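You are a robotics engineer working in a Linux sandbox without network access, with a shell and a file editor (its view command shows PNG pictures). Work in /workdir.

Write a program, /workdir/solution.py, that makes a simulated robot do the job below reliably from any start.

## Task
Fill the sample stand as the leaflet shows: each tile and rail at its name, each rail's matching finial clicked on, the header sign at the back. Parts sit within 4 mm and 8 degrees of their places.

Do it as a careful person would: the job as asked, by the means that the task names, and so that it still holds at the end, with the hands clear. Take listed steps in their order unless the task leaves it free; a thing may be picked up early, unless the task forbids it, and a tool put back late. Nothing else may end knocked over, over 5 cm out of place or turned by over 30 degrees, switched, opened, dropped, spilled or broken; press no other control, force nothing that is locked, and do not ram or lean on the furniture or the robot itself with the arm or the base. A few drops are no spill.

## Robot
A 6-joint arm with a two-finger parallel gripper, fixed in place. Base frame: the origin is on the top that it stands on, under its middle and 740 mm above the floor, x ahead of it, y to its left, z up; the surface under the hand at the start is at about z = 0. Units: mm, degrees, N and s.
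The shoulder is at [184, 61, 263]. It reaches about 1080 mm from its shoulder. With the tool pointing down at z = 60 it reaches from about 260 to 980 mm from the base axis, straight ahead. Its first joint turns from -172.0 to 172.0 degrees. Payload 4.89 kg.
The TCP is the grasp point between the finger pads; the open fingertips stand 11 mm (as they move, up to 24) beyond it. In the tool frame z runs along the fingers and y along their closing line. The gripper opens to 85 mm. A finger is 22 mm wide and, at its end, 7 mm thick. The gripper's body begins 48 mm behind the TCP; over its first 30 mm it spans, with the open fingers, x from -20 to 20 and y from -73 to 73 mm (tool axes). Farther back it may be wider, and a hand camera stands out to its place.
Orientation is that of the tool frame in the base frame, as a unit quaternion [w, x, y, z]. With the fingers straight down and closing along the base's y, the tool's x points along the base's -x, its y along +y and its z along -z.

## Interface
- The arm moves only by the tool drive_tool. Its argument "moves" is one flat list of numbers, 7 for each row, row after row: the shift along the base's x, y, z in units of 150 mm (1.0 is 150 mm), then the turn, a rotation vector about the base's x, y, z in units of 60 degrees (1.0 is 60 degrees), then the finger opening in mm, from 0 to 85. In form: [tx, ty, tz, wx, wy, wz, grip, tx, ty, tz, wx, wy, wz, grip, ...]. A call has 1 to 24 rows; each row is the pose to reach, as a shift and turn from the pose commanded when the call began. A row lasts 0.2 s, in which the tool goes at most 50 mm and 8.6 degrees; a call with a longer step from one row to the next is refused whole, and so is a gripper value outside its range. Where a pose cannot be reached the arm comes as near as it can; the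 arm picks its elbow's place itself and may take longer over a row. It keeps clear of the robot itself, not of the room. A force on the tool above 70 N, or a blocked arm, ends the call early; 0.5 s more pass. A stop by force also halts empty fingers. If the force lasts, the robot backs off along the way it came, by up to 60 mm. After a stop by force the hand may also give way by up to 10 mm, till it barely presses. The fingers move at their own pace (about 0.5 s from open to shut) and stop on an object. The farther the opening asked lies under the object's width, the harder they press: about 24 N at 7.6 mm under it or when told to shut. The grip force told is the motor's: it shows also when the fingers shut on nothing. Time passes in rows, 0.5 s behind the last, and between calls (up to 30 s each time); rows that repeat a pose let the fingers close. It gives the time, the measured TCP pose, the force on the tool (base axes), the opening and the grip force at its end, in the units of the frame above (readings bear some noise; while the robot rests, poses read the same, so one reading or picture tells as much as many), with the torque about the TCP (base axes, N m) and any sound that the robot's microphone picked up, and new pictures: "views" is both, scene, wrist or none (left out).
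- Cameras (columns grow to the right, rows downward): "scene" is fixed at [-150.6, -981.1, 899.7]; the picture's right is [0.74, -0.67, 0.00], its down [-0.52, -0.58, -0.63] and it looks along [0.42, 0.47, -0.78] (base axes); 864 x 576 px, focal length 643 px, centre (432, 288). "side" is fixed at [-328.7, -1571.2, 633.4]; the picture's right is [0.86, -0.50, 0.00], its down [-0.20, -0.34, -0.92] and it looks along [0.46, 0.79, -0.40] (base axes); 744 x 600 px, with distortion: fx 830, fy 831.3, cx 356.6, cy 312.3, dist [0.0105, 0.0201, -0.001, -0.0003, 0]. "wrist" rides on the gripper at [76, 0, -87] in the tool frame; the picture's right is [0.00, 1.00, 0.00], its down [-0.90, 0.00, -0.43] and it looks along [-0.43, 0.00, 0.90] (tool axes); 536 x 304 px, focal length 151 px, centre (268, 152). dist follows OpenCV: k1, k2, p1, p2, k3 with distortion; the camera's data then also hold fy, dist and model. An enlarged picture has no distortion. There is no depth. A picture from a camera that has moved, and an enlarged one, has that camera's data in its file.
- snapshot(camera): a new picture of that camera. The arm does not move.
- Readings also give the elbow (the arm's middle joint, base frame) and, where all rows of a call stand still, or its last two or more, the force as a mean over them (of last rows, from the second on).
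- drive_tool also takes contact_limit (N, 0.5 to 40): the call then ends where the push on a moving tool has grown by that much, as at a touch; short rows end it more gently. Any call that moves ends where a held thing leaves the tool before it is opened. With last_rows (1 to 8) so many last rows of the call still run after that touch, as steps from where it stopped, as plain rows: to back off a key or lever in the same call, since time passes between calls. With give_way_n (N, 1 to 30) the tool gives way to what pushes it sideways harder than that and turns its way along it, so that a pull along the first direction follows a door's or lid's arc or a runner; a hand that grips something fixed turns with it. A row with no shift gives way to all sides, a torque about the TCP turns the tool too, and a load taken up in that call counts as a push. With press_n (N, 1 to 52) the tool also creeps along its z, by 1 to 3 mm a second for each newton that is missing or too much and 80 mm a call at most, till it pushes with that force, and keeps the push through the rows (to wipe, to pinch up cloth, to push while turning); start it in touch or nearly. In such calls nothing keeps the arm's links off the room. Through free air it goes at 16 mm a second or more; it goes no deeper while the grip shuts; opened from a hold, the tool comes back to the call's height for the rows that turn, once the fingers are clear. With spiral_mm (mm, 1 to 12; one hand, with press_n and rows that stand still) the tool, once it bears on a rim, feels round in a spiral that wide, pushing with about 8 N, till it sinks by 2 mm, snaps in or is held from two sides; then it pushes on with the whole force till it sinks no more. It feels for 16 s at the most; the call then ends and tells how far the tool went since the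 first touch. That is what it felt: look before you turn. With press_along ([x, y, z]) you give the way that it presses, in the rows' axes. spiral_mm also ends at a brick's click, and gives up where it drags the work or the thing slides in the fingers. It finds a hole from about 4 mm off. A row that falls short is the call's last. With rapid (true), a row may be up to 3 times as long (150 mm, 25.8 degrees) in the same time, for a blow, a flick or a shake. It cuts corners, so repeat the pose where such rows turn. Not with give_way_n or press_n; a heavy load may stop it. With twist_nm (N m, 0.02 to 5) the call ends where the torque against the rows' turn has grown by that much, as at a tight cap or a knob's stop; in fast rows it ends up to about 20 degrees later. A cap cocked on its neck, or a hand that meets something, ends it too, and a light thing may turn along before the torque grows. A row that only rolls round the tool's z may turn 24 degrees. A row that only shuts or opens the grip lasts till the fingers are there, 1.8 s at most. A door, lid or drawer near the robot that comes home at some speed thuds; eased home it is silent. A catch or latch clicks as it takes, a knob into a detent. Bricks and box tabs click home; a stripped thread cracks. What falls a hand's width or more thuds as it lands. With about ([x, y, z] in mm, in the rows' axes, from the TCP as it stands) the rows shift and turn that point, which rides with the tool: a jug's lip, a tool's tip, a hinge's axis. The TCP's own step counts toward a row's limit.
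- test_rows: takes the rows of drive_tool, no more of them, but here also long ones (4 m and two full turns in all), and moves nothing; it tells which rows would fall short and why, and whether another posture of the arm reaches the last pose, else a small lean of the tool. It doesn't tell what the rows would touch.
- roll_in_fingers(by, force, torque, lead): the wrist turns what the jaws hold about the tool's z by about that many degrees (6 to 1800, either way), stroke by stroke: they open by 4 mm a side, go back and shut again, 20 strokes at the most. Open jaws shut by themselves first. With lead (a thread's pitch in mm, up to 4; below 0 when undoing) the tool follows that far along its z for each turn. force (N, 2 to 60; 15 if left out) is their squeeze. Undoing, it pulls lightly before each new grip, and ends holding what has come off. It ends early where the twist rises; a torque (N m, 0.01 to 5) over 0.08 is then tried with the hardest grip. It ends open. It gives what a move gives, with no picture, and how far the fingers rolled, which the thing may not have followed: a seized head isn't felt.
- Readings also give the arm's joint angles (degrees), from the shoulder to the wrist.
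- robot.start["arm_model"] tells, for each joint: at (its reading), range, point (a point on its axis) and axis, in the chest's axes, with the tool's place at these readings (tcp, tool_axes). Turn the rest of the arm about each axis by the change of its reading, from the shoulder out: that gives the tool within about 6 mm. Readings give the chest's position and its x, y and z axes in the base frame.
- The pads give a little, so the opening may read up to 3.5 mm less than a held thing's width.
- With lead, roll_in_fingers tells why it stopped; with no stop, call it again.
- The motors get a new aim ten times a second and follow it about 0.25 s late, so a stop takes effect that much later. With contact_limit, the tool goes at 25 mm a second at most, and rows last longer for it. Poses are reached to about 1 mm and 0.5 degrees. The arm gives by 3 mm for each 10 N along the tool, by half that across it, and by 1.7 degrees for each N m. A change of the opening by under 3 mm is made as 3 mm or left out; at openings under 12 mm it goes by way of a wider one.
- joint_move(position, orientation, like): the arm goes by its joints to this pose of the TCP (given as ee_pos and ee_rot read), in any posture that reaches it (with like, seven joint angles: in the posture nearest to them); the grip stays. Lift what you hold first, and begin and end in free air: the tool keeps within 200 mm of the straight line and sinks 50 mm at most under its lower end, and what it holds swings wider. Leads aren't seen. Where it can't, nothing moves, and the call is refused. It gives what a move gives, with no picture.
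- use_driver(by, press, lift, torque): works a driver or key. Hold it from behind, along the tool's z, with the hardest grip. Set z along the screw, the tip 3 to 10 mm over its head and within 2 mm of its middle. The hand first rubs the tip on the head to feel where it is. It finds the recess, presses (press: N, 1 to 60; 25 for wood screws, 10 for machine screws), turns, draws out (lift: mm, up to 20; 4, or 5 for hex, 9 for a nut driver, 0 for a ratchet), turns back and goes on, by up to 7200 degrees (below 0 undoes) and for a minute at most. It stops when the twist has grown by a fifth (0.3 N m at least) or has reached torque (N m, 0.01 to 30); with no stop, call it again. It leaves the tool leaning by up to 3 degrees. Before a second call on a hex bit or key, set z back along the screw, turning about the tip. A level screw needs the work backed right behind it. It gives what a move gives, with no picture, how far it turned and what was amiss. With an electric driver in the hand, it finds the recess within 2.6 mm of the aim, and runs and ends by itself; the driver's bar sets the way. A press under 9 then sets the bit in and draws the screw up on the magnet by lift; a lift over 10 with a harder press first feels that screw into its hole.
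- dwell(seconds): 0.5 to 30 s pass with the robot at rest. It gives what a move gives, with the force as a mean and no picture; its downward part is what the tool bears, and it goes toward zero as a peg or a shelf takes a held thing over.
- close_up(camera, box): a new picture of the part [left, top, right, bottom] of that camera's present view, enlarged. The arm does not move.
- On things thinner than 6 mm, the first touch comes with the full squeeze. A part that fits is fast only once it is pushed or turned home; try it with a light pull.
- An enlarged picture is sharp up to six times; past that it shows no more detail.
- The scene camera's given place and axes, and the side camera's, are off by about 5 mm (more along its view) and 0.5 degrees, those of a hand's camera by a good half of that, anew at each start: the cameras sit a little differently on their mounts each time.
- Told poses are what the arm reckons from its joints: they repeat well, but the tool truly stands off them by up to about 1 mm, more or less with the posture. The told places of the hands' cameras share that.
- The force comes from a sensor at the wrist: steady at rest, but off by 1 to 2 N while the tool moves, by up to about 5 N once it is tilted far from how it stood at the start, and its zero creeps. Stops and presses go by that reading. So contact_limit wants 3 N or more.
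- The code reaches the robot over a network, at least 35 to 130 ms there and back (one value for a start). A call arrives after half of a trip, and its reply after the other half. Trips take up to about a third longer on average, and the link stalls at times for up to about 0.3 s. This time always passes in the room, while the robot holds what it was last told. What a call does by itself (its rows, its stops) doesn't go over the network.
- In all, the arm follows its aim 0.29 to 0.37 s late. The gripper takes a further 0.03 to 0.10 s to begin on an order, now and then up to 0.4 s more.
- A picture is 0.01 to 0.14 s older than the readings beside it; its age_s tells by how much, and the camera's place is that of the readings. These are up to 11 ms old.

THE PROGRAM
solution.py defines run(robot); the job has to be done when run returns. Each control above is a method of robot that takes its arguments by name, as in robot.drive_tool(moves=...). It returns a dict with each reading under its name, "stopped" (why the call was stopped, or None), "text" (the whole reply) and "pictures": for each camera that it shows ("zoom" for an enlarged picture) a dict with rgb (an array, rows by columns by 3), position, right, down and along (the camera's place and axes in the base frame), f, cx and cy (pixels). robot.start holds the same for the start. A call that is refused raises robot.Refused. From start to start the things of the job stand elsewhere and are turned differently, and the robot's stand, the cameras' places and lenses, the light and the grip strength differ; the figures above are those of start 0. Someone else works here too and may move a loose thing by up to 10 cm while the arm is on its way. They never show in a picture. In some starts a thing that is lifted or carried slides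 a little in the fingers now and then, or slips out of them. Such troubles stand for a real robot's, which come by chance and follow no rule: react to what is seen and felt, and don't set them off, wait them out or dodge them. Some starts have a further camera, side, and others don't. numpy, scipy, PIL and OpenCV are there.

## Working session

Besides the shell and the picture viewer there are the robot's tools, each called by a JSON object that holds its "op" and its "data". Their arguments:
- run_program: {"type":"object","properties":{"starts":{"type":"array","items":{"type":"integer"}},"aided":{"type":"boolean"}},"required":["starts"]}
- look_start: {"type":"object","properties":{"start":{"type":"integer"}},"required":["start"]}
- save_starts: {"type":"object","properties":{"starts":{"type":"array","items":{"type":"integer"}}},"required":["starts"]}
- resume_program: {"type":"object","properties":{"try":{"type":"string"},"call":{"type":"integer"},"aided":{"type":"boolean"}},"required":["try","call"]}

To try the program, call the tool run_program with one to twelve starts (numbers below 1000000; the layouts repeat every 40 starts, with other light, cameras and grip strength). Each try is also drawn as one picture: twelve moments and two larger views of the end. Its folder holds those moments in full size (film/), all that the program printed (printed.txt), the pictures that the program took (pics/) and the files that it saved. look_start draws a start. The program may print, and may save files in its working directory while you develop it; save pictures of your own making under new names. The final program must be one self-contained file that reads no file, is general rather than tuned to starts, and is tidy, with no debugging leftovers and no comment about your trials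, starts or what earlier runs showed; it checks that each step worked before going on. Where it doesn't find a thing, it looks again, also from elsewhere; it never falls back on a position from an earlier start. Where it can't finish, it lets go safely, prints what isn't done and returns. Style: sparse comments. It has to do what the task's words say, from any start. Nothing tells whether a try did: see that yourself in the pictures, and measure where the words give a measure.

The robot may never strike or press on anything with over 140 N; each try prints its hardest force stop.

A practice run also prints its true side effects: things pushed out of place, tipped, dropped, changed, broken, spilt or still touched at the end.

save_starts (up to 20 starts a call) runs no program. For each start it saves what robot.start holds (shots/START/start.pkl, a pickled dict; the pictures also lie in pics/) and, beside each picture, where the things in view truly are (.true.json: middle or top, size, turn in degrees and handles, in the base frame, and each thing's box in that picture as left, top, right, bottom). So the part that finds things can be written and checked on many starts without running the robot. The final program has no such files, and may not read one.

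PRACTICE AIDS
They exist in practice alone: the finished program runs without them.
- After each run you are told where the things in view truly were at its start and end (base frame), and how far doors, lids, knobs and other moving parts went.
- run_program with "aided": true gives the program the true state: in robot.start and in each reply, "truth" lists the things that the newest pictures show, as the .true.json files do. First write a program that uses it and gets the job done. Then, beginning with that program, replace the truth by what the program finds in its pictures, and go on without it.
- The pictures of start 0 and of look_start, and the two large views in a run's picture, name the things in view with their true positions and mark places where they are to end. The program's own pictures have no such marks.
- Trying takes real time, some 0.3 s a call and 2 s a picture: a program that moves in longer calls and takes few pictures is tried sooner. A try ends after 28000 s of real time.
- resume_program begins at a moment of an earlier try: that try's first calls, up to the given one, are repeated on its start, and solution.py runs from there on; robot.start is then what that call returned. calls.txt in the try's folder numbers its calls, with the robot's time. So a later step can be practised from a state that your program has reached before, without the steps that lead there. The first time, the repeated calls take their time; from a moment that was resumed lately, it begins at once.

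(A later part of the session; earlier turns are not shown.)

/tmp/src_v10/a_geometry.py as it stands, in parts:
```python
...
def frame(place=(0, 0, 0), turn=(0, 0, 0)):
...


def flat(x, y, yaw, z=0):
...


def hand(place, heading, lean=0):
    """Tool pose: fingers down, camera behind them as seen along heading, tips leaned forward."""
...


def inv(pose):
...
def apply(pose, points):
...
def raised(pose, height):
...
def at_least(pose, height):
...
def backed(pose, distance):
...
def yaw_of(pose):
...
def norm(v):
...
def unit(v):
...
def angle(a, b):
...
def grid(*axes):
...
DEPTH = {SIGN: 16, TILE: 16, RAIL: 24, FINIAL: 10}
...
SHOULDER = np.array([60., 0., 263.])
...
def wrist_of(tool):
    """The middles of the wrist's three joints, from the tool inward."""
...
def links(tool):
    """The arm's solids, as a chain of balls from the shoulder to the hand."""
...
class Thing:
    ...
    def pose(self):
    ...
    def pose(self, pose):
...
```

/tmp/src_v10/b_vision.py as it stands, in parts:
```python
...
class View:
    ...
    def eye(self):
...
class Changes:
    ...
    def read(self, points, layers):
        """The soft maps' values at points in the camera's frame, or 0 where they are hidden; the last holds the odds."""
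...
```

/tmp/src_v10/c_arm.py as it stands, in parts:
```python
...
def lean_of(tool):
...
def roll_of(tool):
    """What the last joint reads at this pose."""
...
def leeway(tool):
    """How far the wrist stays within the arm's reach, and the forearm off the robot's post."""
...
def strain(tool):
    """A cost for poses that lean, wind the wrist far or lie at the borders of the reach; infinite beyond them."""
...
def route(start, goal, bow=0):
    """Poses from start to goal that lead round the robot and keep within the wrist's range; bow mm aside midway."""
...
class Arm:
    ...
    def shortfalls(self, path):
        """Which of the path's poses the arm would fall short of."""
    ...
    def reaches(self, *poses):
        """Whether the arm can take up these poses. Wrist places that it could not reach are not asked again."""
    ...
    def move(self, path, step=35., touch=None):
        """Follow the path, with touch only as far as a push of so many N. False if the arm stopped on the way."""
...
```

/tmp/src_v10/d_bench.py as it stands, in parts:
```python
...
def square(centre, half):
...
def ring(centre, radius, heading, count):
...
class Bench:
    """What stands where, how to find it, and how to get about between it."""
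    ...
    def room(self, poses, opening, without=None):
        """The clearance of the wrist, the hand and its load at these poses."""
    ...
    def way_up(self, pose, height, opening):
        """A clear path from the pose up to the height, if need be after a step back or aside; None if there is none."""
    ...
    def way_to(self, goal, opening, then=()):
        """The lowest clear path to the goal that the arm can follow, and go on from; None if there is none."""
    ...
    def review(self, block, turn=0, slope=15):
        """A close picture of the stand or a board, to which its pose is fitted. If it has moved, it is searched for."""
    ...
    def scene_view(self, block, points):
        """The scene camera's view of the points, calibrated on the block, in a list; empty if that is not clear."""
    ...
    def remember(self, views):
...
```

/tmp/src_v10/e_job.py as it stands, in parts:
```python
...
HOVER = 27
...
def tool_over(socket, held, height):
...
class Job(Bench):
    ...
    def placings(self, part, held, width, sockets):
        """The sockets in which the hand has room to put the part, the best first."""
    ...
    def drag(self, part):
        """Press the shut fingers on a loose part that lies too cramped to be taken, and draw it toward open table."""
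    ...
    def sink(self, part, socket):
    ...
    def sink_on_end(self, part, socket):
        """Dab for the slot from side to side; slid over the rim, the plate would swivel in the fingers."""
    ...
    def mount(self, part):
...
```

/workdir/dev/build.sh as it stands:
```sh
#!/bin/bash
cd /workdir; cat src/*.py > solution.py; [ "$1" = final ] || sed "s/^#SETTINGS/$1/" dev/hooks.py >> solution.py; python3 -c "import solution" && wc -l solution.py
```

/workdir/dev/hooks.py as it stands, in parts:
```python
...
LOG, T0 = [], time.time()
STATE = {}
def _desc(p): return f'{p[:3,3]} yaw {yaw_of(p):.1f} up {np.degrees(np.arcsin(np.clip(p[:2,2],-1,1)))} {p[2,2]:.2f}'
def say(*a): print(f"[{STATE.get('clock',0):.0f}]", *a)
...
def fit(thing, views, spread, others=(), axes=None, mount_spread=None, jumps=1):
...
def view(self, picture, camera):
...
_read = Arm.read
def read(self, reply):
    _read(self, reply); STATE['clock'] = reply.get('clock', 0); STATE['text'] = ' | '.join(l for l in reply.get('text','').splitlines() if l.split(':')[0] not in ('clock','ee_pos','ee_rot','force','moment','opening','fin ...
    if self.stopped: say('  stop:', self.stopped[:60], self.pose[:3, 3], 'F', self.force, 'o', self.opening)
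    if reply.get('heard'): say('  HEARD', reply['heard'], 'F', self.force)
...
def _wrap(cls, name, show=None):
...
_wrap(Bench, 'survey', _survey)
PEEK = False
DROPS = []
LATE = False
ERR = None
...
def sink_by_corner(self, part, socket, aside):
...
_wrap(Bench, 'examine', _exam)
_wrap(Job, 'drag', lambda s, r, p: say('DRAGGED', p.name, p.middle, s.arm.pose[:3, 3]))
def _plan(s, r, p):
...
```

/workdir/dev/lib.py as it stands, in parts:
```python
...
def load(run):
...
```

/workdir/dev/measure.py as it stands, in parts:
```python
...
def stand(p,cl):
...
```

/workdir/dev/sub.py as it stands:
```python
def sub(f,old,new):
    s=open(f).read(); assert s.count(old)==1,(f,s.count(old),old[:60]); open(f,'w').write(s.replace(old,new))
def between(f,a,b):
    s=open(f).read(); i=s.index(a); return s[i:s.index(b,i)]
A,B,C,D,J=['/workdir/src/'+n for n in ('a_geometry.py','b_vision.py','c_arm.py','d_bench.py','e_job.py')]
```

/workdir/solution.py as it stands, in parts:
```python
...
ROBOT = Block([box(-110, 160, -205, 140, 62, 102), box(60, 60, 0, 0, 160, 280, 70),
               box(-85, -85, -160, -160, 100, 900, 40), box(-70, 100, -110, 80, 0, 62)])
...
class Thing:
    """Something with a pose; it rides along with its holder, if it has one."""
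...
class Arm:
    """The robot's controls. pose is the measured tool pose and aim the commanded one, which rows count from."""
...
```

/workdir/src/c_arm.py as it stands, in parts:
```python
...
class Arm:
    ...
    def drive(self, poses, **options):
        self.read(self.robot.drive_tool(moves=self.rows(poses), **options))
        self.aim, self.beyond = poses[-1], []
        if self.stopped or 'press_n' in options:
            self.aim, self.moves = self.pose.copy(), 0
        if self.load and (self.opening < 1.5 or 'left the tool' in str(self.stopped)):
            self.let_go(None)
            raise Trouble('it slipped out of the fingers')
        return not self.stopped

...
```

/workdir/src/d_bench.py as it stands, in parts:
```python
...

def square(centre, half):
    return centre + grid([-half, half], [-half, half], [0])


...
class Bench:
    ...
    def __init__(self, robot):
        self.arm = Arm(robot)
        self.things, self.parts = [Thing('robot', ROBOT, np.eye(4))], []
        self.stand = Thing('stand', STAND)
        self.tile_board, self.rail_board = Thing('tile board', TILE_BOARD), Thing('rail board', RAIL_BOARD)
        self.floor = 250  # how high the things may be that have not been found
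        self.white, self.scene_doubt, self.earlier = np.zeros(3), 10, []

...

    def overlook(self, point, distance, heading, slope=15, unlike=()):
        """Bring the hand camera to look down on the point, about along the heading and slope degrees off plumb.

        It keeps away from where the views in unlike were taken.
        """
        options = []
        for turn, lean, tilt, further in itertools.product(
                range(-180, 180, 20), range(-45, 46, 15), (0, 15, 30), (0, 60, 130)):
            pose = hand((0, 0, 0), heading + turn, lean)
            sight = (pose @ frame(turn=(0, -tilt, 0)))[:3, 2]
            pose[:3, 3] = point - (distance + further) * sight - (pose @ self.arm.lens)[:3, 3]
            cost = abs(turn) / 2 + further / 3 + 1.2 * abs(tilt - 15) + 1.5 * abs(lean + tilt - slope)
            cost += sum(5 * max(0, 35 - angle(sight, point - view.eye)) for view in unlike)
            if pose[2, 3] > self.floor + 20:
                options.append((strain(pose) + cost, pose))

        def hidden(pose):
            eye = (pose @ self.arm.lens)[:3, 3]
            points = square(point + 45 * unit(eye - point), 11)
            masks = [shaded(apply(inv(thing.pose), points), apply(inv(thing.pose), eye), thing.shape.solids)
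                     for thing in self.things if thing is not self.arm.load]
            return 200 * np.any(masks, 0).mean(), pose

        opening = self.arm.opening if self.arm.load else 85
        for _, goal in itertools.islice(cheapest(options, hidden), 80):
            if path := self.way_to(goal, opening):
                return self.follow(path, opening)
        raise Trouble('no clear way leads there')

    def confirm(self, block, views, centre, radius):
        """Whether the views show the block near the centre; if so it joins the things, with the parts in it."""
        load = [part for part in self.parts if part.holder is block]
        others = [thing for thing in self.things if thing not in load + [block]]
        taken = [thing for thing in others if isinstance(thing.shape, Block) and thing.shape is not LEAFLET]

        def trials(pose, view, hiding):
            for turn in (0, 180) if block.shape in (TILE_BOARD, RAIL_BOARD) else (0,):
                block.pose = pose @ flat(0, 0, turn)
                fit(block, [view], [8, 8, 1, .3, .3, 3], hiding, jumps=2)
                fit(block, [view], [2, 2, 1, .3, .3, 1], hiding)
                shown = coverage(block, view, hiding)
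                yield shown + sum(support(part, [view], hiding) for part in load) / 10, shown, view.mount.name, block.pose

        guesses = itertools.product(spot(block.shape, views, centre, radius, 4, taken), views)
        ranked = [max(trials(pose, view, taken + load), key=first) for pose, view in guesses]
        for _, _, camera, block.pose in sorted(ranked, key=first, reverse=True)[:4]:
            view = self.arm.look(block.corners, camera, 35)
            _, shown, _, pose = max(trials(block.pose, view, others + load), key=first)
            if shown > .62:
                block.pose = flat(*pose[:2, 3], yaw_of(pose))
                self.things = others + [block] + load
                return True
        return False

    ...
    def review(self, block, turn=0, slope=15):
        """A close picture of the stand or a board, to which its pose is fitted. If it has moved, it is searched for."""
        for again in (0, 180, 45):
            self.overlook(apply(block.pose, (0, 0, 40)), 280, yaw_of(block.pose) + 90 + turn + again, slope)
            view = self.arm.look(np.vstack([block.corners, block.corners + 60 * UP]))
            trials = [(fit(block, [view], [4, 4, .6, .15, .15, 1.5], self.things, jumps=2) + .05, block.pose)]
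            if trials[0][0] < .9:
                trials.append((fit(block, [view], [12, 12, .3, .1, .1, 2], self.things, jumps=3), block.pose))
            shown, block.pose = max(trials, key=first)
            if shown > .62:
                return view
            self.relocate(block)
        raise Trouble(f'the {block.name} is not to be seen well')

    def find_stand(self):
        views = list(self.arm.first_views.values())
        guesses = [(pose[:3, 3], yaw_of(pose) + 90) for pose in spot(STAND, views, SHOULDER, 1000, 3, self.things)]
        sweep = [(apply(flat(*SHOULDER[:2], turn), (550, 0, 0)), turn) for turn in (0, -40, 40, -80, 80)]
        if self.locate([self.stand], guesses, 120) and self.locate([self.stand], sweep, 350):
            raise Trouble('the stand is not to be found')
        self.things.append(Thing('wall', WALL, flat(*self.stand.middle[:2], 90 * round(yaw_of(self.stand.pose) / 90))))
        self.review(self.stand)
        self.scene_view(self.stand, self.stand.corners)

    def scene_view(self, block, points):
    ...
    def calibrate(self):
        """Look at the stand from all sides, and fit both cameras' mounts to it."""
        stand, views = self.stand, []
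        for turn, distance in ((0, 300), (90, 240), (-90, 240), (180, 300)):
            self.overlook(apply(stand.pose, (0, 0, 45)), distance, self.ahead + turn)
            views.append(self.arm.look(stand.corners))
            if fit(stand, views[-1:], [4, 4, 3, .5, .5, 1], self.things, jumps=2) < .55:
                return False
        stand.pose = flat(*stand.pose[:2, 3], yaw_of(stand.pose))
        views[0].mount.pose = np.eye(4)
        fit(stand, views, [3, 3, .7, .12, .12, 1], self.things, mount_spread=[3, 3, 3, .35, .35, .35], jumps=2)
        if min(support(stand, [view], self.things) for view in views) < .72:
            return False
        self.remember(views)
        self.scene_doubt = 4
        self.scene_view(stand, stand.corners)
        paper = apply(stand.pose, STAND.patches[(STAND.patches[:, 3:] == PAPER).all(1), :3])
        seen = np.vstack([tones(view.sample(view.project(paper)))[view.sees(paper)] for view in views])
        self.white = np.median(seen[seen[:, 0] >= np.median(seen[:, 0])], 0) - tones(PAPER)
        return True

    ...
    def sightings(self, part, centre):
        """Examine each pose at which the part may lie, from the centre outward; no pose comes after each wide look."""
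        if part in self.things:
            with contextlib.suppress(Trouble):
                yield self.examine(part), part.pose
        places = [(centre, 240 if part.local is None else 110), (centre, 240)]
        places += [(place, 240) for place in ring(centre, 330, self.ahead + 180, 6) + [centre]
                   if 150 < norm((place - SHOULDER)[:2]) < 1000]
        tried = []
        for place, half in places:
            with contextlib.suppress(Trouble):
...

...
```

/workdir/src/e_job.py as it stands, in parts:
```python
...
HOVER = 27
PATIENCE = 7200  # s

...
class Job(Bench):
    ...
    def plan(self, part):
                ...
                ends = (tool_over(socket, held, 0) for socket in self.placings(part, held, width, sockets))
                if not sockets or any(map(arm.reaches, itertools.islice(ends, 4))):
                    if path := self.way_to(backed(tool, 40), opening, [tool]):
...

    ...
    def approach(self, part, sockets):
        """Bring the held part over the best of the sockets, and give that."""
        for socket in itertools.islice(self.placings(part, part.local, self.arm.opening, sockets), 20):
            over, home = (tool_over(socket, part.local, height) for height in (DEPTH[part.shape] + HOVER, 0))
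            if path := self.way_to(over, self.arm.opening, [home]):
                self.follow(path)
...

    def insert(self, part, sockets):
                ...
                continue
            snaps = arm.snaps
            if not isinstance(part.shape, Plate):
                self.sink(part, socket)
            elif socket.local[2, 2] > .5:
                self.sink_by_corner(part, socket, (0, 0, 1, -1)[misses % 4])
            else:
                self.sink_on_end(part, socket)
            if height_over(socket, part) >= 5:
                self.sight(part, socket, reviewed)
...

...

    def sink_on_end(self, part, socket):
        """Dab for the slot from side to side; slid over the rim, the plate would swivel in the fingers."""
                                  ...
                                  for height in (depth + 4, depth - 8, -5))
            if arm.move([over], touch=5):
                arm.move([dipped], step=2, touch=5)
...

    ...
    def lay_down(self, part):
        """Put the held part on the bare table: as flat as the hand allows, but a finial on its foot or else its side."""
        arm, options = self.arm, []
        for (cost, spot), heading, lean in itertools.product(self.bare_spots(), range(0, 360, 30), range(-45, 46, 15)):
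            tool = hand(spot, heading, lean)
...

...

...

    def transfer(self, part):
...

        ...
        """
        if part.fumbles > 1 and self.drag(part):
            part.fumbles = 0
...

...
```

```bash
cd /workdir; sed -n 350,370p src/a_geometry.py; sed -n 391,459p src/a_geometry.py; cat > /tmp/t1.py <<'E'
exec(open('/workdir/dev/lib.py').read())
L=load('32:104')
e=[e for e in L if e['clock'] and 2070<e['clock']<2079]
tools=[x['tool'] for x in e]
t114=frame([825.4, -294.0, 127.2], Rotation.from_quat(np.roll([-0.359, -0.607, 0.616, -0.35],-1)).as_rotvec(degrees=True))
for t in tools+[t114, raised(t114,40), backed(t114,-9)]:
    last,mid,inner=wrist_of(t); side=unit(mid-inner)
    lk=links(t)
    cam=apply(t,(76,0,-87))
    d=norm(lk[:48,:3]-cam)-lk[:48,-1]
    print(t[:3,3],lean_of(t),round(roll_of(t)),'fold',round(90-angle(t[:3,2],-side),1),'cam gap',d.min().round(1),d.argmin(), 'tcp gap', (norm(lk[:48,:3]-t[:3,3])-lk[:48,-1]).min().round(1))
E
python3 /tmp/t1.py; grep -n "2077\.\|2078\." runs/032_start104/calls.txt | head -12
```

```text
def fingertip(opening):
    """How far the fingertips stand beyond the TCP."""
    return np.sqrt(57.5 ** 2 - (opening / 2 - 5.5) ** 2) - 33.3


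def gripper(opening):
    """The hand's solids in the tool frame; the camera comes last."""
    h, tip = opening / 2, fingertip(opening)
    solids = []
    for s in (-1, 1):
        solids += [box(-11, 11, s * h, s * (h + 7.5), tip - 38, tip),
                   box(-8, 8, s * (h + 7), s * (h + 14), tip - 38, tip - 6),
                   box(-17, 17, s * (h + 1), s * (h + 22), tip - 50, tip - 37),
                   box(-17, 17, s * (h + 1), s * (h + 33), tip - 60, tip - 44),
                   box(-18, 18, s * (.6 * h + 1), s * (.6 * h + 47), tip - 73, tip - 58),
                   box(-20, 20, s * 4, s * (63 + .25 * h), -98, tip - 71)]
    return np.array(solids + [box(-20, 20, -30, 30, -80, -50), box(-40, 40, -42, 42, -200, -72),
                              box(-52, 52, -52, 52, -300, -200), box(-62, -30, -20, 20, -122, -74),
                              box(40, 96, -16, 16, -125, -82)])


def skin(solids):
    """Points on the solids' faces, closest together on the small ones."""
    points = []
    for solid in solids:
        half = solid[3:6] + solid[6]
        step = np.clip(np.sort(half)[1] / 2, 4, 12)
        lattice = grid(*[np.linspace(-1, 1, int(np.ceil(2 * h / step)) + 1) for h in half])
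        points.append(solid[:3] + half * lattice[abs(lattice).max(1) == 1])
    return np.vstack(points)


@functools.cache
def hand_skin(opening):
    return skin(gripper(opening))


class Thing:
    """Something with a pose; it rides along with its holder, if it has one."""

    def __init__(self, name, shape, local=None, holder=None):
        self.name, self.shape, self.local, self.holder = name, shape, local, holder
        self.tone = self.seat = self.berth = self.last_seen = None
        self.missed, self.fumbles = [], 0  # where it was tried for in vain; failed grasps in a row
        self.trail = []  # where it was dragged from and to

    @property
    def pose(self):
        return self.holder.pose @ self.local if self.holder else self.local

    @pose.setter
    def pose(self, pose):
        self.local = inv(self.holder.pose) @ pose if self.holder else pose

    @property
    def middle(self):
        return apply(self.pose, self.shape.middle)

    @property
    def corners(self):
        return apply(self.pose, grid(*zip(self.shape.hull.min(0), self.shape.hull.max(0))))

    @property
    def hull(self):
        return apply(self.pose, self.shape.hull)

    def attach(self, holder):
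        pose, self.holder = self.pose, holder
        self.pose = pose


def gaps(points, things, most=25.):
    """Each point's distance from the things and the table, counted up to most."""
    least = np.minimum(points[:, 2], most)
    for thing in things:
        low, high = bounds(thing.shape.solids)
        local = apply(inv(thing.pose), points)
        near = ((local > low - most) & (local < high + most)).all(1)
        least[near] = np.minimum(least[near], gap(local[near], thing.shape.solids))
    return least


def relief(spots, things, radius):
    """The lowest places over the spots at which a ball of about this radius has room."""
    points = np.c_[spots[:, :2], np.full(len(spots), float(radius))]
    crowded = np.ones(len(points), bool)
    for _ in range(55):
        crowded[crowded] = gaps(points[crowded], things, radius) < radius - 1.5
        points[crowded, 2] += 3
    return points
[ 233.8 -425.3  109.9] [  0.32 -45.14   0.  ] -116 fold -42.3 cam gap 177.3 47 tcp gap 223.8
[ 233.8 -425.3  109.9] [  0.32 -45.14   0.  ] -116 fold -42.3 cam gap 177.3 47 tcp gap 223.8
[ 233.9 -419.4   97.5] [ -6.46 -44.74   0.  ] -118 fold -44.1 cam gap 178.8 47 tcp gap 223.8
[ 233.9 -419.4   97.5] [ -6.46 -44.74   0.  ] -118 fold -44.1 cam gap 178.8 47 tcp gap 223.8
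[ 233.8 -419.7   99.5] [ -6.54 -44.72   0.  ] -118 fold -44.2 cam gap 178.7 47 tcp gap 223.8
[ 825.4 -294.   127.2] [-60.19   1.21   0.  ] -119 fold 56.9 cam gap 108.2 35 tcp gap 144.4
[ 825.4 -294.   167.2] [-60.19   1.21   0.  ] -119 fold 56.9 cam gap 108.2 35 tcp gap 144.4
[ 825.24 -301.81  122.73] [-60.19   1.21   0.  ] -120 fold 56.7 cam gap 109.4 35 tcp gap 144.8
1138:1138 2077.0 s close_up
1139:1139 2078.1 s drive_tool
1140:1140 2078.3 s test_rows
1141:1141 2078.5 s test_rows
1142:1142 2078.7 s test_rows
1143:1143 2078.8 s test_rows
```

```bash
cd /workdir; ls shots | wc -l; ls shots/0 shots/0/pics; python3 - <<'E'
import json,glob,numpy as np
rows=[]
for d in sorted(glob.glob('/workdir/shots/*')):
    T={}
    for f in glob.glob(d+'/pics/*.true.json'):
        j=json.load(open(f)); j=j if isinstance(j,list) else j.get('things',j)
        for t in j: T[t['name']]=t
    if not rows: print(list(T))
    c=lambda t: np.array(t.get('centre') or t.get('middle') or t.get('top'))
    rails=[c(t) for n,t in T.items() if 'rail' in n and 'board' not in n and 'finial' not in n and 'rack' not in n and 'holder' not in n]
    fin=[c(t) for n,t in T.items() if 'finial' in n]
    if rails and fin:
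        m=np.mean(rails,0); rows.append((d.split('/')[-1],len(rails),m[:2].round(),[(f-m)[:2].round().tolist() for f in fin]))
for r in rows: 
    if np.abs(r[3]).max()>170: print(r)
print(len(rows))
E
```

```text
40
shots/0:
pics
start.pkl

shots/0/pics:
000_scene.json
000_scene.png
000_scene.true.json
000_side.json
000_side.png
000_side.true.json
000_wrist.json
000_wrist.png
000_wrist.true.json
['sample stand', 'blue enamel tile', 'red enamel tile', 'cream enamel tile', 'green enamel tile', 'black enamel tile', 'yellow enamel tile', 'header sign', 'brass rail sample', 'copper rail sample', 'nickel rail sample', 'brass finial', 'copper finial', 'nickel finial', 'tile board']
('0', 3, array([ 366., -777.]), [[-112.0, -132.0], [-187.0, 10.0], [-130.0, -5.0]])
('1', 3, array([ 230., -370.]), [[-40.0, 196.0], [92.0, 195.0], [4.0, 139.0]])
('10', 3, array([ 370., -770.]), [[-95.0, -55.0], [-201.0, 43.0], [-95.0, 0.0]])
('11', 3, array([ 230., -370.]), [[-27.0, 97.0], [98.0, 208.0], [33.0, 218.0]])
('12', 3, array([ 370., -770.]), [[-70.0, -78.0], [-259.0, 69.0], [-95.0, 0.0]])
('13', 3, array([ 230., -388.]), [[-55.0, 202.0], [53.0, 97.0], [80.0, 268.0]])
('14', 3, array([ 230., -370.]), [[-198.0, -17.0], [109.0, 83.0], [64.0, 225.0]])
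('15', 3, array([ 216., -382.]), [[-63.0, 91.0], [111.0, 231.0], [43.0, 209.0]])
('16', 3, array([ 370., -770.]), [[-89.0, -166.0], [-193.0, 36.0], [-95.0, 0.0]])
('17', 3, array([ 230., -270.]), [[-139.0, -27.0], [113.0, 245.0], [0.0, 95.0]])
('18', 3, array([ 236., -272.]), [[-192.0, -9.0], [83.0, 127.0], [111.0, 203.0]])
('19', 3, array([ 230., -370.]), [[-55.0, 95.0], [91.0, 124.0], [95.0, 211.0]])
('2', 3, array([ 230., -370.]), [[-55.0, 95.0], [61.0, 202.0], [11.0, 107.0]])
('20', 3, array([ 210., -381.]), [[-91.0, 95.0], [83.0, 139.0], [102.0, 282.0]])
('21', 3, array([ 376., -767.]), [[-96.0, -52.0], [-202.0, 47.0], [-259.0, 76.0]])
('22', 3, array([ 370., -770.]), [[-85.0, -169.0], [-239.0, 107.0], [-95.0, 0.0]])
('23', 3, array([ 215., -378.]), [[-49.0, 99.0], [100.0, 117.0], [140.0, 258.0]])
('24', 3, array([ 370., -770.]), [[-95.0, -55.0], [-131.0, 57.0], [-237.0, 73.0]])
('25', 3, array([ 230., -370.]), [[-87.0, 78.0], [84.0, 224.0], [110.0, 269.0]])
('26', 3, array([ 230., -370.]), [[-167.0, -30.0], [51.0, 197.0], [24.0, 209.0]])
('28', 3, array([ 230., -370.]), [[-172.0, -23.0], [82.0, 88.0], [99.0, 243.0]])
('29', 3, array([ 230., -370.]), [[-93.0, 90.0], [88.0, 246.0], [-18.0, 92.0]])
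('3', 3, array([ 230., -370.]), [[-21.0, 198.0], [44.0, 144.0], [0.0, 95.0]])
('30', 3, array([ 230., -370.]), [[-140.0, -21.0], [141.0, 197.0], [13.0, 224.0]])
('31', 3, array([ 230., -370.]), [[-171.0, 27.0], [88.0, 119.0], [9.0, 127.0]])
('32', 3, array([ 230., -370.]), [[-82.0, 78.0], [67.0, 119.0], [81.0, 286.0]])
('34', 3, array([ 217., -264.]), [[-50.0, 98.0], [148.0, 269.0], [-8.0, 99.0]])
('35', 3, array([391., 131.]), [[-24.0, -188.0], [-101.0, 43.0], [-293.0, 55.0]])
('36', 3, array([ 180., -366.]), [[-75.0, 92.0], [121.0, 223.0], [-15.0, 91.0]])
('37', 3, array([ 180., -370.]), [[-198.0, 50.0], [64.0, 143.0], [3.0, 142.0]])
('38', 3, array([ 370., -770.]), [[-195.0, -38.0], [-195.0, 17.0], [-95.0, 0.0]])
('4', 3, array([ 230., -370.]), [[-184.0, 51.0], [114.0, 201.0], [-6.0, 117.0]])
('6', 3, array([ 230., -370.]), [[-55.0, 95.0], [72.0, 134.0], [67.0, 191.0]])
('9', 3, array([ 235., -371.]), [[-34.0, 96.0], [81.0, 83.0], [18.0, 217.0]])
40
```

```bash
cd /workdir; cat > /tmp/e1.py <<'E'
exec(open('/workdir/dev/sub.py').read())
# mount error along the view
sub(D,"fit(block, [view], [8, 8, 1, .3, .3, 3], hiding, jumps=2)\n                fit(block, [view], [2, 2, 1, .3, .3, 1], hiding)",
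      "fit(block, [view], [8, 8, self.height_doubt, .3, .3, 3], hiding, jumps=2)\n                fit(block, [view], [2, 2, 1, .3, .3, 1], hiding)")
sub(D,"self.white, self.scene_doubt, self.earlier = np.zeros(3), 10, []","self.white, self.earlier = np.zeros(3), []\n        self.height_doubt, self.scene_doubt = 5, 10  # mm, of the hand camera and the scene camera")
sub(D,"[4, 4, .6, .15, .15, 1.5], self.things, jumps=2) + .05, block.pose)]","[4, 4, self.height_doubt, .15, .15, 1.5], self.things, jumps=2) + .05,\n                       block.pose)]")
sub(D,"""        self.review(self.stand)
        self.scene_view(self.stand, self.stand.corners)
""","""        view = self.review(self.stand)
        seen, self.stand.pose = self.stand.pose, on_table(self.stand.pose)
        view.mount.pose, self.height_doubt = inv(view.told) @ self.stand.pose @ inv(seen) @ view.pose, 1
        self.scene_view(self.stand, self.stand.corners)
""")
sub(D,"block.pose = flat(*pose[:2, 3], yaw_of(pose))","block.pose = on_table(pose)")
sub(D,"""        stand.pose = flat(*stand.pose[:2, 3], yaw_of(stand.pose))
        views[0].mount.pose = np.eye(4)
""","""        stand.pose, rough = on_table(stand.pose), views[0].mount.pose
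""")
sub(D,"""for view in views) < .72:
            return False
        self.remember(views)
        self.scene_doubt = 4
""","""for view in views) < .72:
            views[0].mount.pose = rough
            return False
        self.remember(views)
        self.height_doubt, self.scene_doubt = .6, 4
""")
sub(D,"def square(centre, half):","def on_table(pose):\n    return flat(*pose[:2, 3], yaw_of(pose))\n\n\ndef square(centre, half):")
# out of reach
sub(C,"""        self.read(self.robot.drive_tool(moves=self.rows(poses), **options))
        self.aim, self.beyond = poses[-1], []
        if self.stopped or 'press_n' in options:
""","""        reply = self.robot.drive_tool(moves=self.rows(poses), **options)
        self.read(reply)
        self.aim, self.beyond, short = poses[-1], [], 'out of reach' in reply['text']
        if short and not self.stopped and norm((self.pose - self.aim)[:3, 3]) > 5:
            self.stopped = 'out of reach'
        if self.stopped or short or 'press_n' in options:
""")
sub(D,"    def overlook(self, point,",'''    def unwind(self):
        """Where the arm has got too cramped to leave, straighten and raise the hand in small, clear steps."""
        arm = self.arm
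        for _ in range(25):
            start, tip = arm.aim, frame(arm.aim[:3, 3])
            up = self.way_up(start, 200, arm.opening) or [at_least(start, 200)]
            if strain(start) < 25 or not arm.shortfalls(up + route(up[-1], hand((450, 0, 300), 0))):
                return
            least = min(self.room([start], arm.opening), 4) - 1
            steps = [tip @ frame(shift, -turn * unit(lean_of(start))) @ inv(tip) @ start
                     for shift in grid([-10, 0, 10], [-10, 0, 10], [0, 10]) for turn in (0, 6)]
            steps.sort(key=lambda pose: 3 * norm(lean_of(pose)) - min(leeway(pose), 80) - pose[2, 3])
            clear = (pose for pose in steps if self.room([pose], arm.opening) > least and not arm.shortfalls([pose]))
            arm.move([next(clear, start)], touch=6)
        raise RuntimeError('the arm cannot get free')

    def overlook(self, point,''')
sub(D,"""        options = []
        for turn, lean, tilt, further in""","""        self.unwind()
        options = []
        for turn, lean, tilt, further in""")
sub(J,"""        for socket in itertools.islice(self.placings(part, part.local, self.arm.opening, sockets), 20):
            over, home = (tool_over(socket, part.local, height) for height in (DEPTH[part.shape] + HOVER, 0))
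            if path := self.way_to(over, self.arm.opening, [home]):""","""        self.unwind()
        for socket in itertools.islice(self.placings(part, part.local, self.arm.opening, sockets), 20):
            over, home = (tool_over(socket, part.local, height) for height in (DEPTH[part.shape] + HOVER, 0))
            if path := self.way_to(over, self.arm.opening, [home, backed(home, 40)]):""")
sub(J,"if not sockets or any(map(arm.reaches, itertools.islice(ends, 4))):","if not sockets or any(arm.reaches(end, backed(end, 40)) for end in itertools.islice(ends, 4)):")
sub(J,"""        arm, options = self.arm, []
        for (cost, spot), heading, lean in""","""        self.unwind()
        arm, options = self.arm, []
        for (cost, spot), heading, lean in""")
sub(J,"""        if part.fumbles > 1 and self.drag(part):""","""        self.unwind()
        if part.fumbles > 1 and self.drag(part):""")
# dabs for edge grips
sub(J,"""            snaps = arm.snaps
            if not isinstance(part.shape, Plate):
                self.sink(part, socket)
            elif socket.local[2, 2] > .5:
                self.sink_by_corner(part, socket, (0, 0, 1, -1)[misses % 4])
            else:
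                self.sink_on_end(part, socket)
""","""            snaps, nudge = arm.snaps, (0, 0, 1, -1)[misses % 4]
            if not isinstance(part.shape, Plate):
                self.sink(part, socket)
            elif socket.local[2, 2] > .5 and arm.opening < 40:
                self.sink_by_corner(part, socket, nudge)
            else:
                self.sink_by_dabs(part, socket, nudge)
""")
sub(J,between(J,"    def sink_on_end(","            if arm.move([over], touch=5):"),'''    def sink_by_dabs(self, part, socket, along):
        """Dab for the slot from side to side; slid over the rim, a plate held by its edges would swivel."""
        arm, depth = self.arm, DEPTH[part.shape]
        for aside in (0, 1.5, -1.5, 3, -3, 4.5, -4.5):
            shift = frame(socket.holder.pose[:3, :2] @ [along, aside])
            over, dipped, home = (shift @ tool_over(socket, part.local, height) for height in (depth + 4, depth - 8, -5))
''')
sub(J,"PATIENCE = 7200  # s","PATIENCE = 4200  # s")
sub(D,"""        places = [(centre, 240 if part.local is None else 110), (centre, 240)]
        places += [(place, 240) for place in ring(centre, 330, self.ahead + 180, 6) + [centre]
                   if 150 < norm((place - SHOULDER)[:2]) < 1000]
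""","""        places = [(centre, half) for half in ((240, 310) if part.local is None else (110, 240))]
        for place in ring(centre, 330, self.ahead + 180, 6) + [centre]:
            out = (place - SHOULDER) * [1, 1, 0]
            places += [(place + unit(out) * max(260 - norm(out), 0), 240)] * bool(norm(out) < 1000)
""")
H='/workdir/dev/hooks.py'
sub(H,"    _read(self, reply); STATE","    if time.time() - T0 > REAL and not STATE.get('late'):\n        STATE['late'] = True; raise RuntimeError('real time is up')\n    _read(self, reply); STATE")
sub(H,"PEEK = False\n","PEEK = False\nREAL = 1800\n")
sub(H,"_wrap(Job, 'drag',","""_unwind = Bench.unwind
def unwind(self):
    before = self.arm.aim
    try: _unwind(self)
    finally:
        if self.arm.aim is not before: say('UNWOUND', before[:3, 3], lean_of(before), '->', self.arm.aim[:3, 3], lean_of(self.arm.aim))
Bench.unwind = unwind
_wrap(Job, 'sink_by_dabs', lambda s, r, p, k, a: say('dabbed to', _desc(inv(k.pose) @ p.pose)))
_wrap(Job, 'drag',""")
E
python3 /tmp/e1.py; grep -n "^def unit" -A3 src/a_geometry.py; grep -n "^def frame" -A8 src/a_geometry.py; grep -n "BERTH\|SEAT\|^DEPTH\|^SPINS" src/a_geometry.py; dev/build.sh ""
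```

```text
81:def unit(v):
82-    return v / np.maximum(norm(v), 1e-9)[..., None]
83-
84-
29:def frame(place=(0, 0, 0), turn=(0, 0, 0)):
30-    pose = np.eye(4)
31-    pose[:3, :3] = Rotation.from_rotvec(turn, degrees=True).as_matrix()
32-    pose[:3, 3] = place
33-    return pose
34-
35-
36-def flat(x, y, yaw, z=0):
37-    return frame((x, y, z), (0, 0, yaw))
285:SIGN_SEAT = (-55, 60, 74)
286:TILE_SEATS = [(x, y, z) for y, z in ((4, 34), (-51, 10)) for x in (15, -55, -125)]
287:RAIL_SEATS = [(115, y, 10) for y in (54, 0, -54)]
288:SIGN_BERTH = (0, 100, 11)
289:TILE_BERTHS = [(x, y, 11) for x in (-48, 48) for y in (-75, -15, 45)]
290:RAIL_BERTHS = [(x, 50, 11) for x in (-55, 0, 55)]
291:FINIAL_SEAT = (0, 0, 80)
292:DEPTH = {SIGN: 16, TILE: 16, RAIL: 24, FINIAL: 10}
293:SPINS = {SIGN: [0, 180], TILE: [0, 180], RAIL: range(0, 360, 15), FINIAL: range(0, 360, 15)}
308:    + [rectangle(x - 27.6, x + 27.6, y - 4.6, y + 4.6, z + 16) for x, y, z in TILE_SEATS]
309:    + [circle((x, y, 34), 10.4) for x, y, _ in RAIL_SEATS],
324:    + [circle((x, y, 29), 11, 16) for x, y, _ in RAIL_BERTHS],
329:BERTHS = {TILE_BOARD: np.array([box(x - 28, x + 28, y - 5, y + 5, z, 27) for x, y, z in TILE_BERTHS]
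331:          RAIL_BOARD: np.array([box(x, x, y, y, z, 29, 11) for x, y, z in RAIL_BERTHS])}
2225 solution.py
```

```bash
cd /workdir; cat > /tmp/e2.py <<'E'
exec(open('/workdir/dev/sub.py').read())
sub(J,"[home, backed(home, 40)]","[backed(home, 40), home]")
sub(J,"arm.reaches(end, backed(end, 40))","arm.reaches(backed(end, 40), end)")
E
python3 /tmp/e2.py; head -3 runs/033_start114/calls.txt; grep -n "751\.\|752\." runs/032_start114/calls.txt | head -5; tail -5 runs/033_start114/calls.txt; dev/build.sh final; cat >> solution.py <<'E'

def run(robot):
    np.set_printoptions(precision=1, suppress=True)
    arm = Arm.__new__(Arm); arm.robot, arm.load, arm.snaps, arm.beyond = robot, None, 0, []
    arm.read(robot.start); arm.aim, arm.moves, arm.grip = arm.pose.copy(), 1, min(arm.opening, 85.)
    b = Bench.__new__(Bench); b.arm = arm; b.things = [Thing('robot', ROBOT, np.eye(4))]; b.floor = 45
    print(arm.pose[:3, 3], lean_of(arm.pose), arm.clock)
    b.unwind()
    print(arm.pose[:3, 3], lean_of(arm.pose), arm.clock)
    print(b.way_to(hand((450, -200, 300), 0), 85) is not None)
E
```

```text
1 13.2 s test_rows
2 13.2 s test_rows
3 18.1 s drive_tool
334:334 751.8 s drive_tool
335:335 752.2 s test_rows
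336:336 752.4 s test_rows
337:337 752.5 s test_rows
338:338 752.7 s test_rows
334 751.8 s drive_tool
335 751.8 s test_rows
336 751.9 s test_rows
337 751.9 s test_rows
338 752.8 s drive_tool
2063 solution.py
```

{"op": "resume_program", "data": {"try": "032_start114", "call": 334}}

```text
start 114: the program ran to its end; ended at 754 s after 6 calls; force stops 0; side effects: sample sign is still touched; picture: runs/034_start114/film.png
truly, at the start (base frame, mm): sample stand middle [521.0, -212.0, 45.0], turned -180.0 degrees; blue enamel tile middle [777.0, -205.0, 47.0], turned 180.0 degrees; red enamel tile middle [873.0, -265.0, 47.0], turned 180.0 degrees; cream enamel tile middle [777.0, -145.0, 47.0], turned 180.0 degrees; green enamel tile middle [873.0, -145.0, 47.0], turned 180.0 degrees; black enamel tile middle [777.0, -265.0, 47.0], turned 180.0 degrees; yellow enamel tile middle [873.0, -205.0, 47.0], turned 180.0 degrees; header sign middle [825.0, -320.0, 49.0], turned 180.0 degrees; brass rail sample middle [217.0, -264.0, 56.0], turned 177.0 degrees; copper rail sample middle [162.0, -261.0, 56.0], turned 177.0 degrees; nickel rail sample middle [272.0, -267.0, 56.0], turned 177.0 degrees; brass finial middle [167.0, -166.0, 25.0], turned -3.0 degrees; copper finial middle [365.0, 5.0, 16.0], turned 134.0 degrees; nickel finial middle [209.0, -165.0, 25.0], turned 172.0 degrees; rail board middle [219.0, -214.0, 15.0], turned 177.0 degrees; stand leaflet middle [214.0, -456.0, 133.0], turned -175.0 degrees
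truly, at the end (base frame, mm): sample stand middle [521.0, -212.0, 45.0], turned -180.0 degrees; blue enamel tile middle [777.0, -205.0, 47.0], turned -180.0 degrees; red enamel tile middle [873.0, -265.0, 47.0], turned -180.0 degrees; cream enamel tile middle [777.0, -145.0, 47.0], turned -180.0 degrees; green enamel tile middle [873.0, -145.0, 47.0], turned -180.0 degrees; black enamel tile middle [777.0, -265.0, 47.0], turned -180.0 degrees; yellow enamel tile middle [873.0, -205.0, 47.0], turned -180.0 degrees; header sign middle [819.0, -319.0, 101.0], turned -89.0 degrees; brass rail sample middle [217.0, -264.0, 56.0], turned 177.0 degrees; copper rail sample middle [162.0, -261.0, 56.0], turned 177.0 degrees; nickel rail sample middle [272.0, -267.0, 56.0], turned 177.0 degrees; brass finial middle [167.0, -166.0, 25.0], turned -3.0 degrees; copper finial middle [365.0, 5.0, 16.0], turned 134.0 degrees; nickel finial middle [209.0, -165.0, 25.0], turned 172.0 degrees; tile board middle [825.0, -220.0, 14.0], turned -180.0 degrees
[ 825.1 -295.3  126.3] [-60.2   1.    0. ] 751.8
[ 815.5 -305.6  135.8] [-54.1   0.8   0. ] 753.6
True
```

```bash
cd /workdir; dev/build.sh ""
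```

```text
2225 solution.py
```

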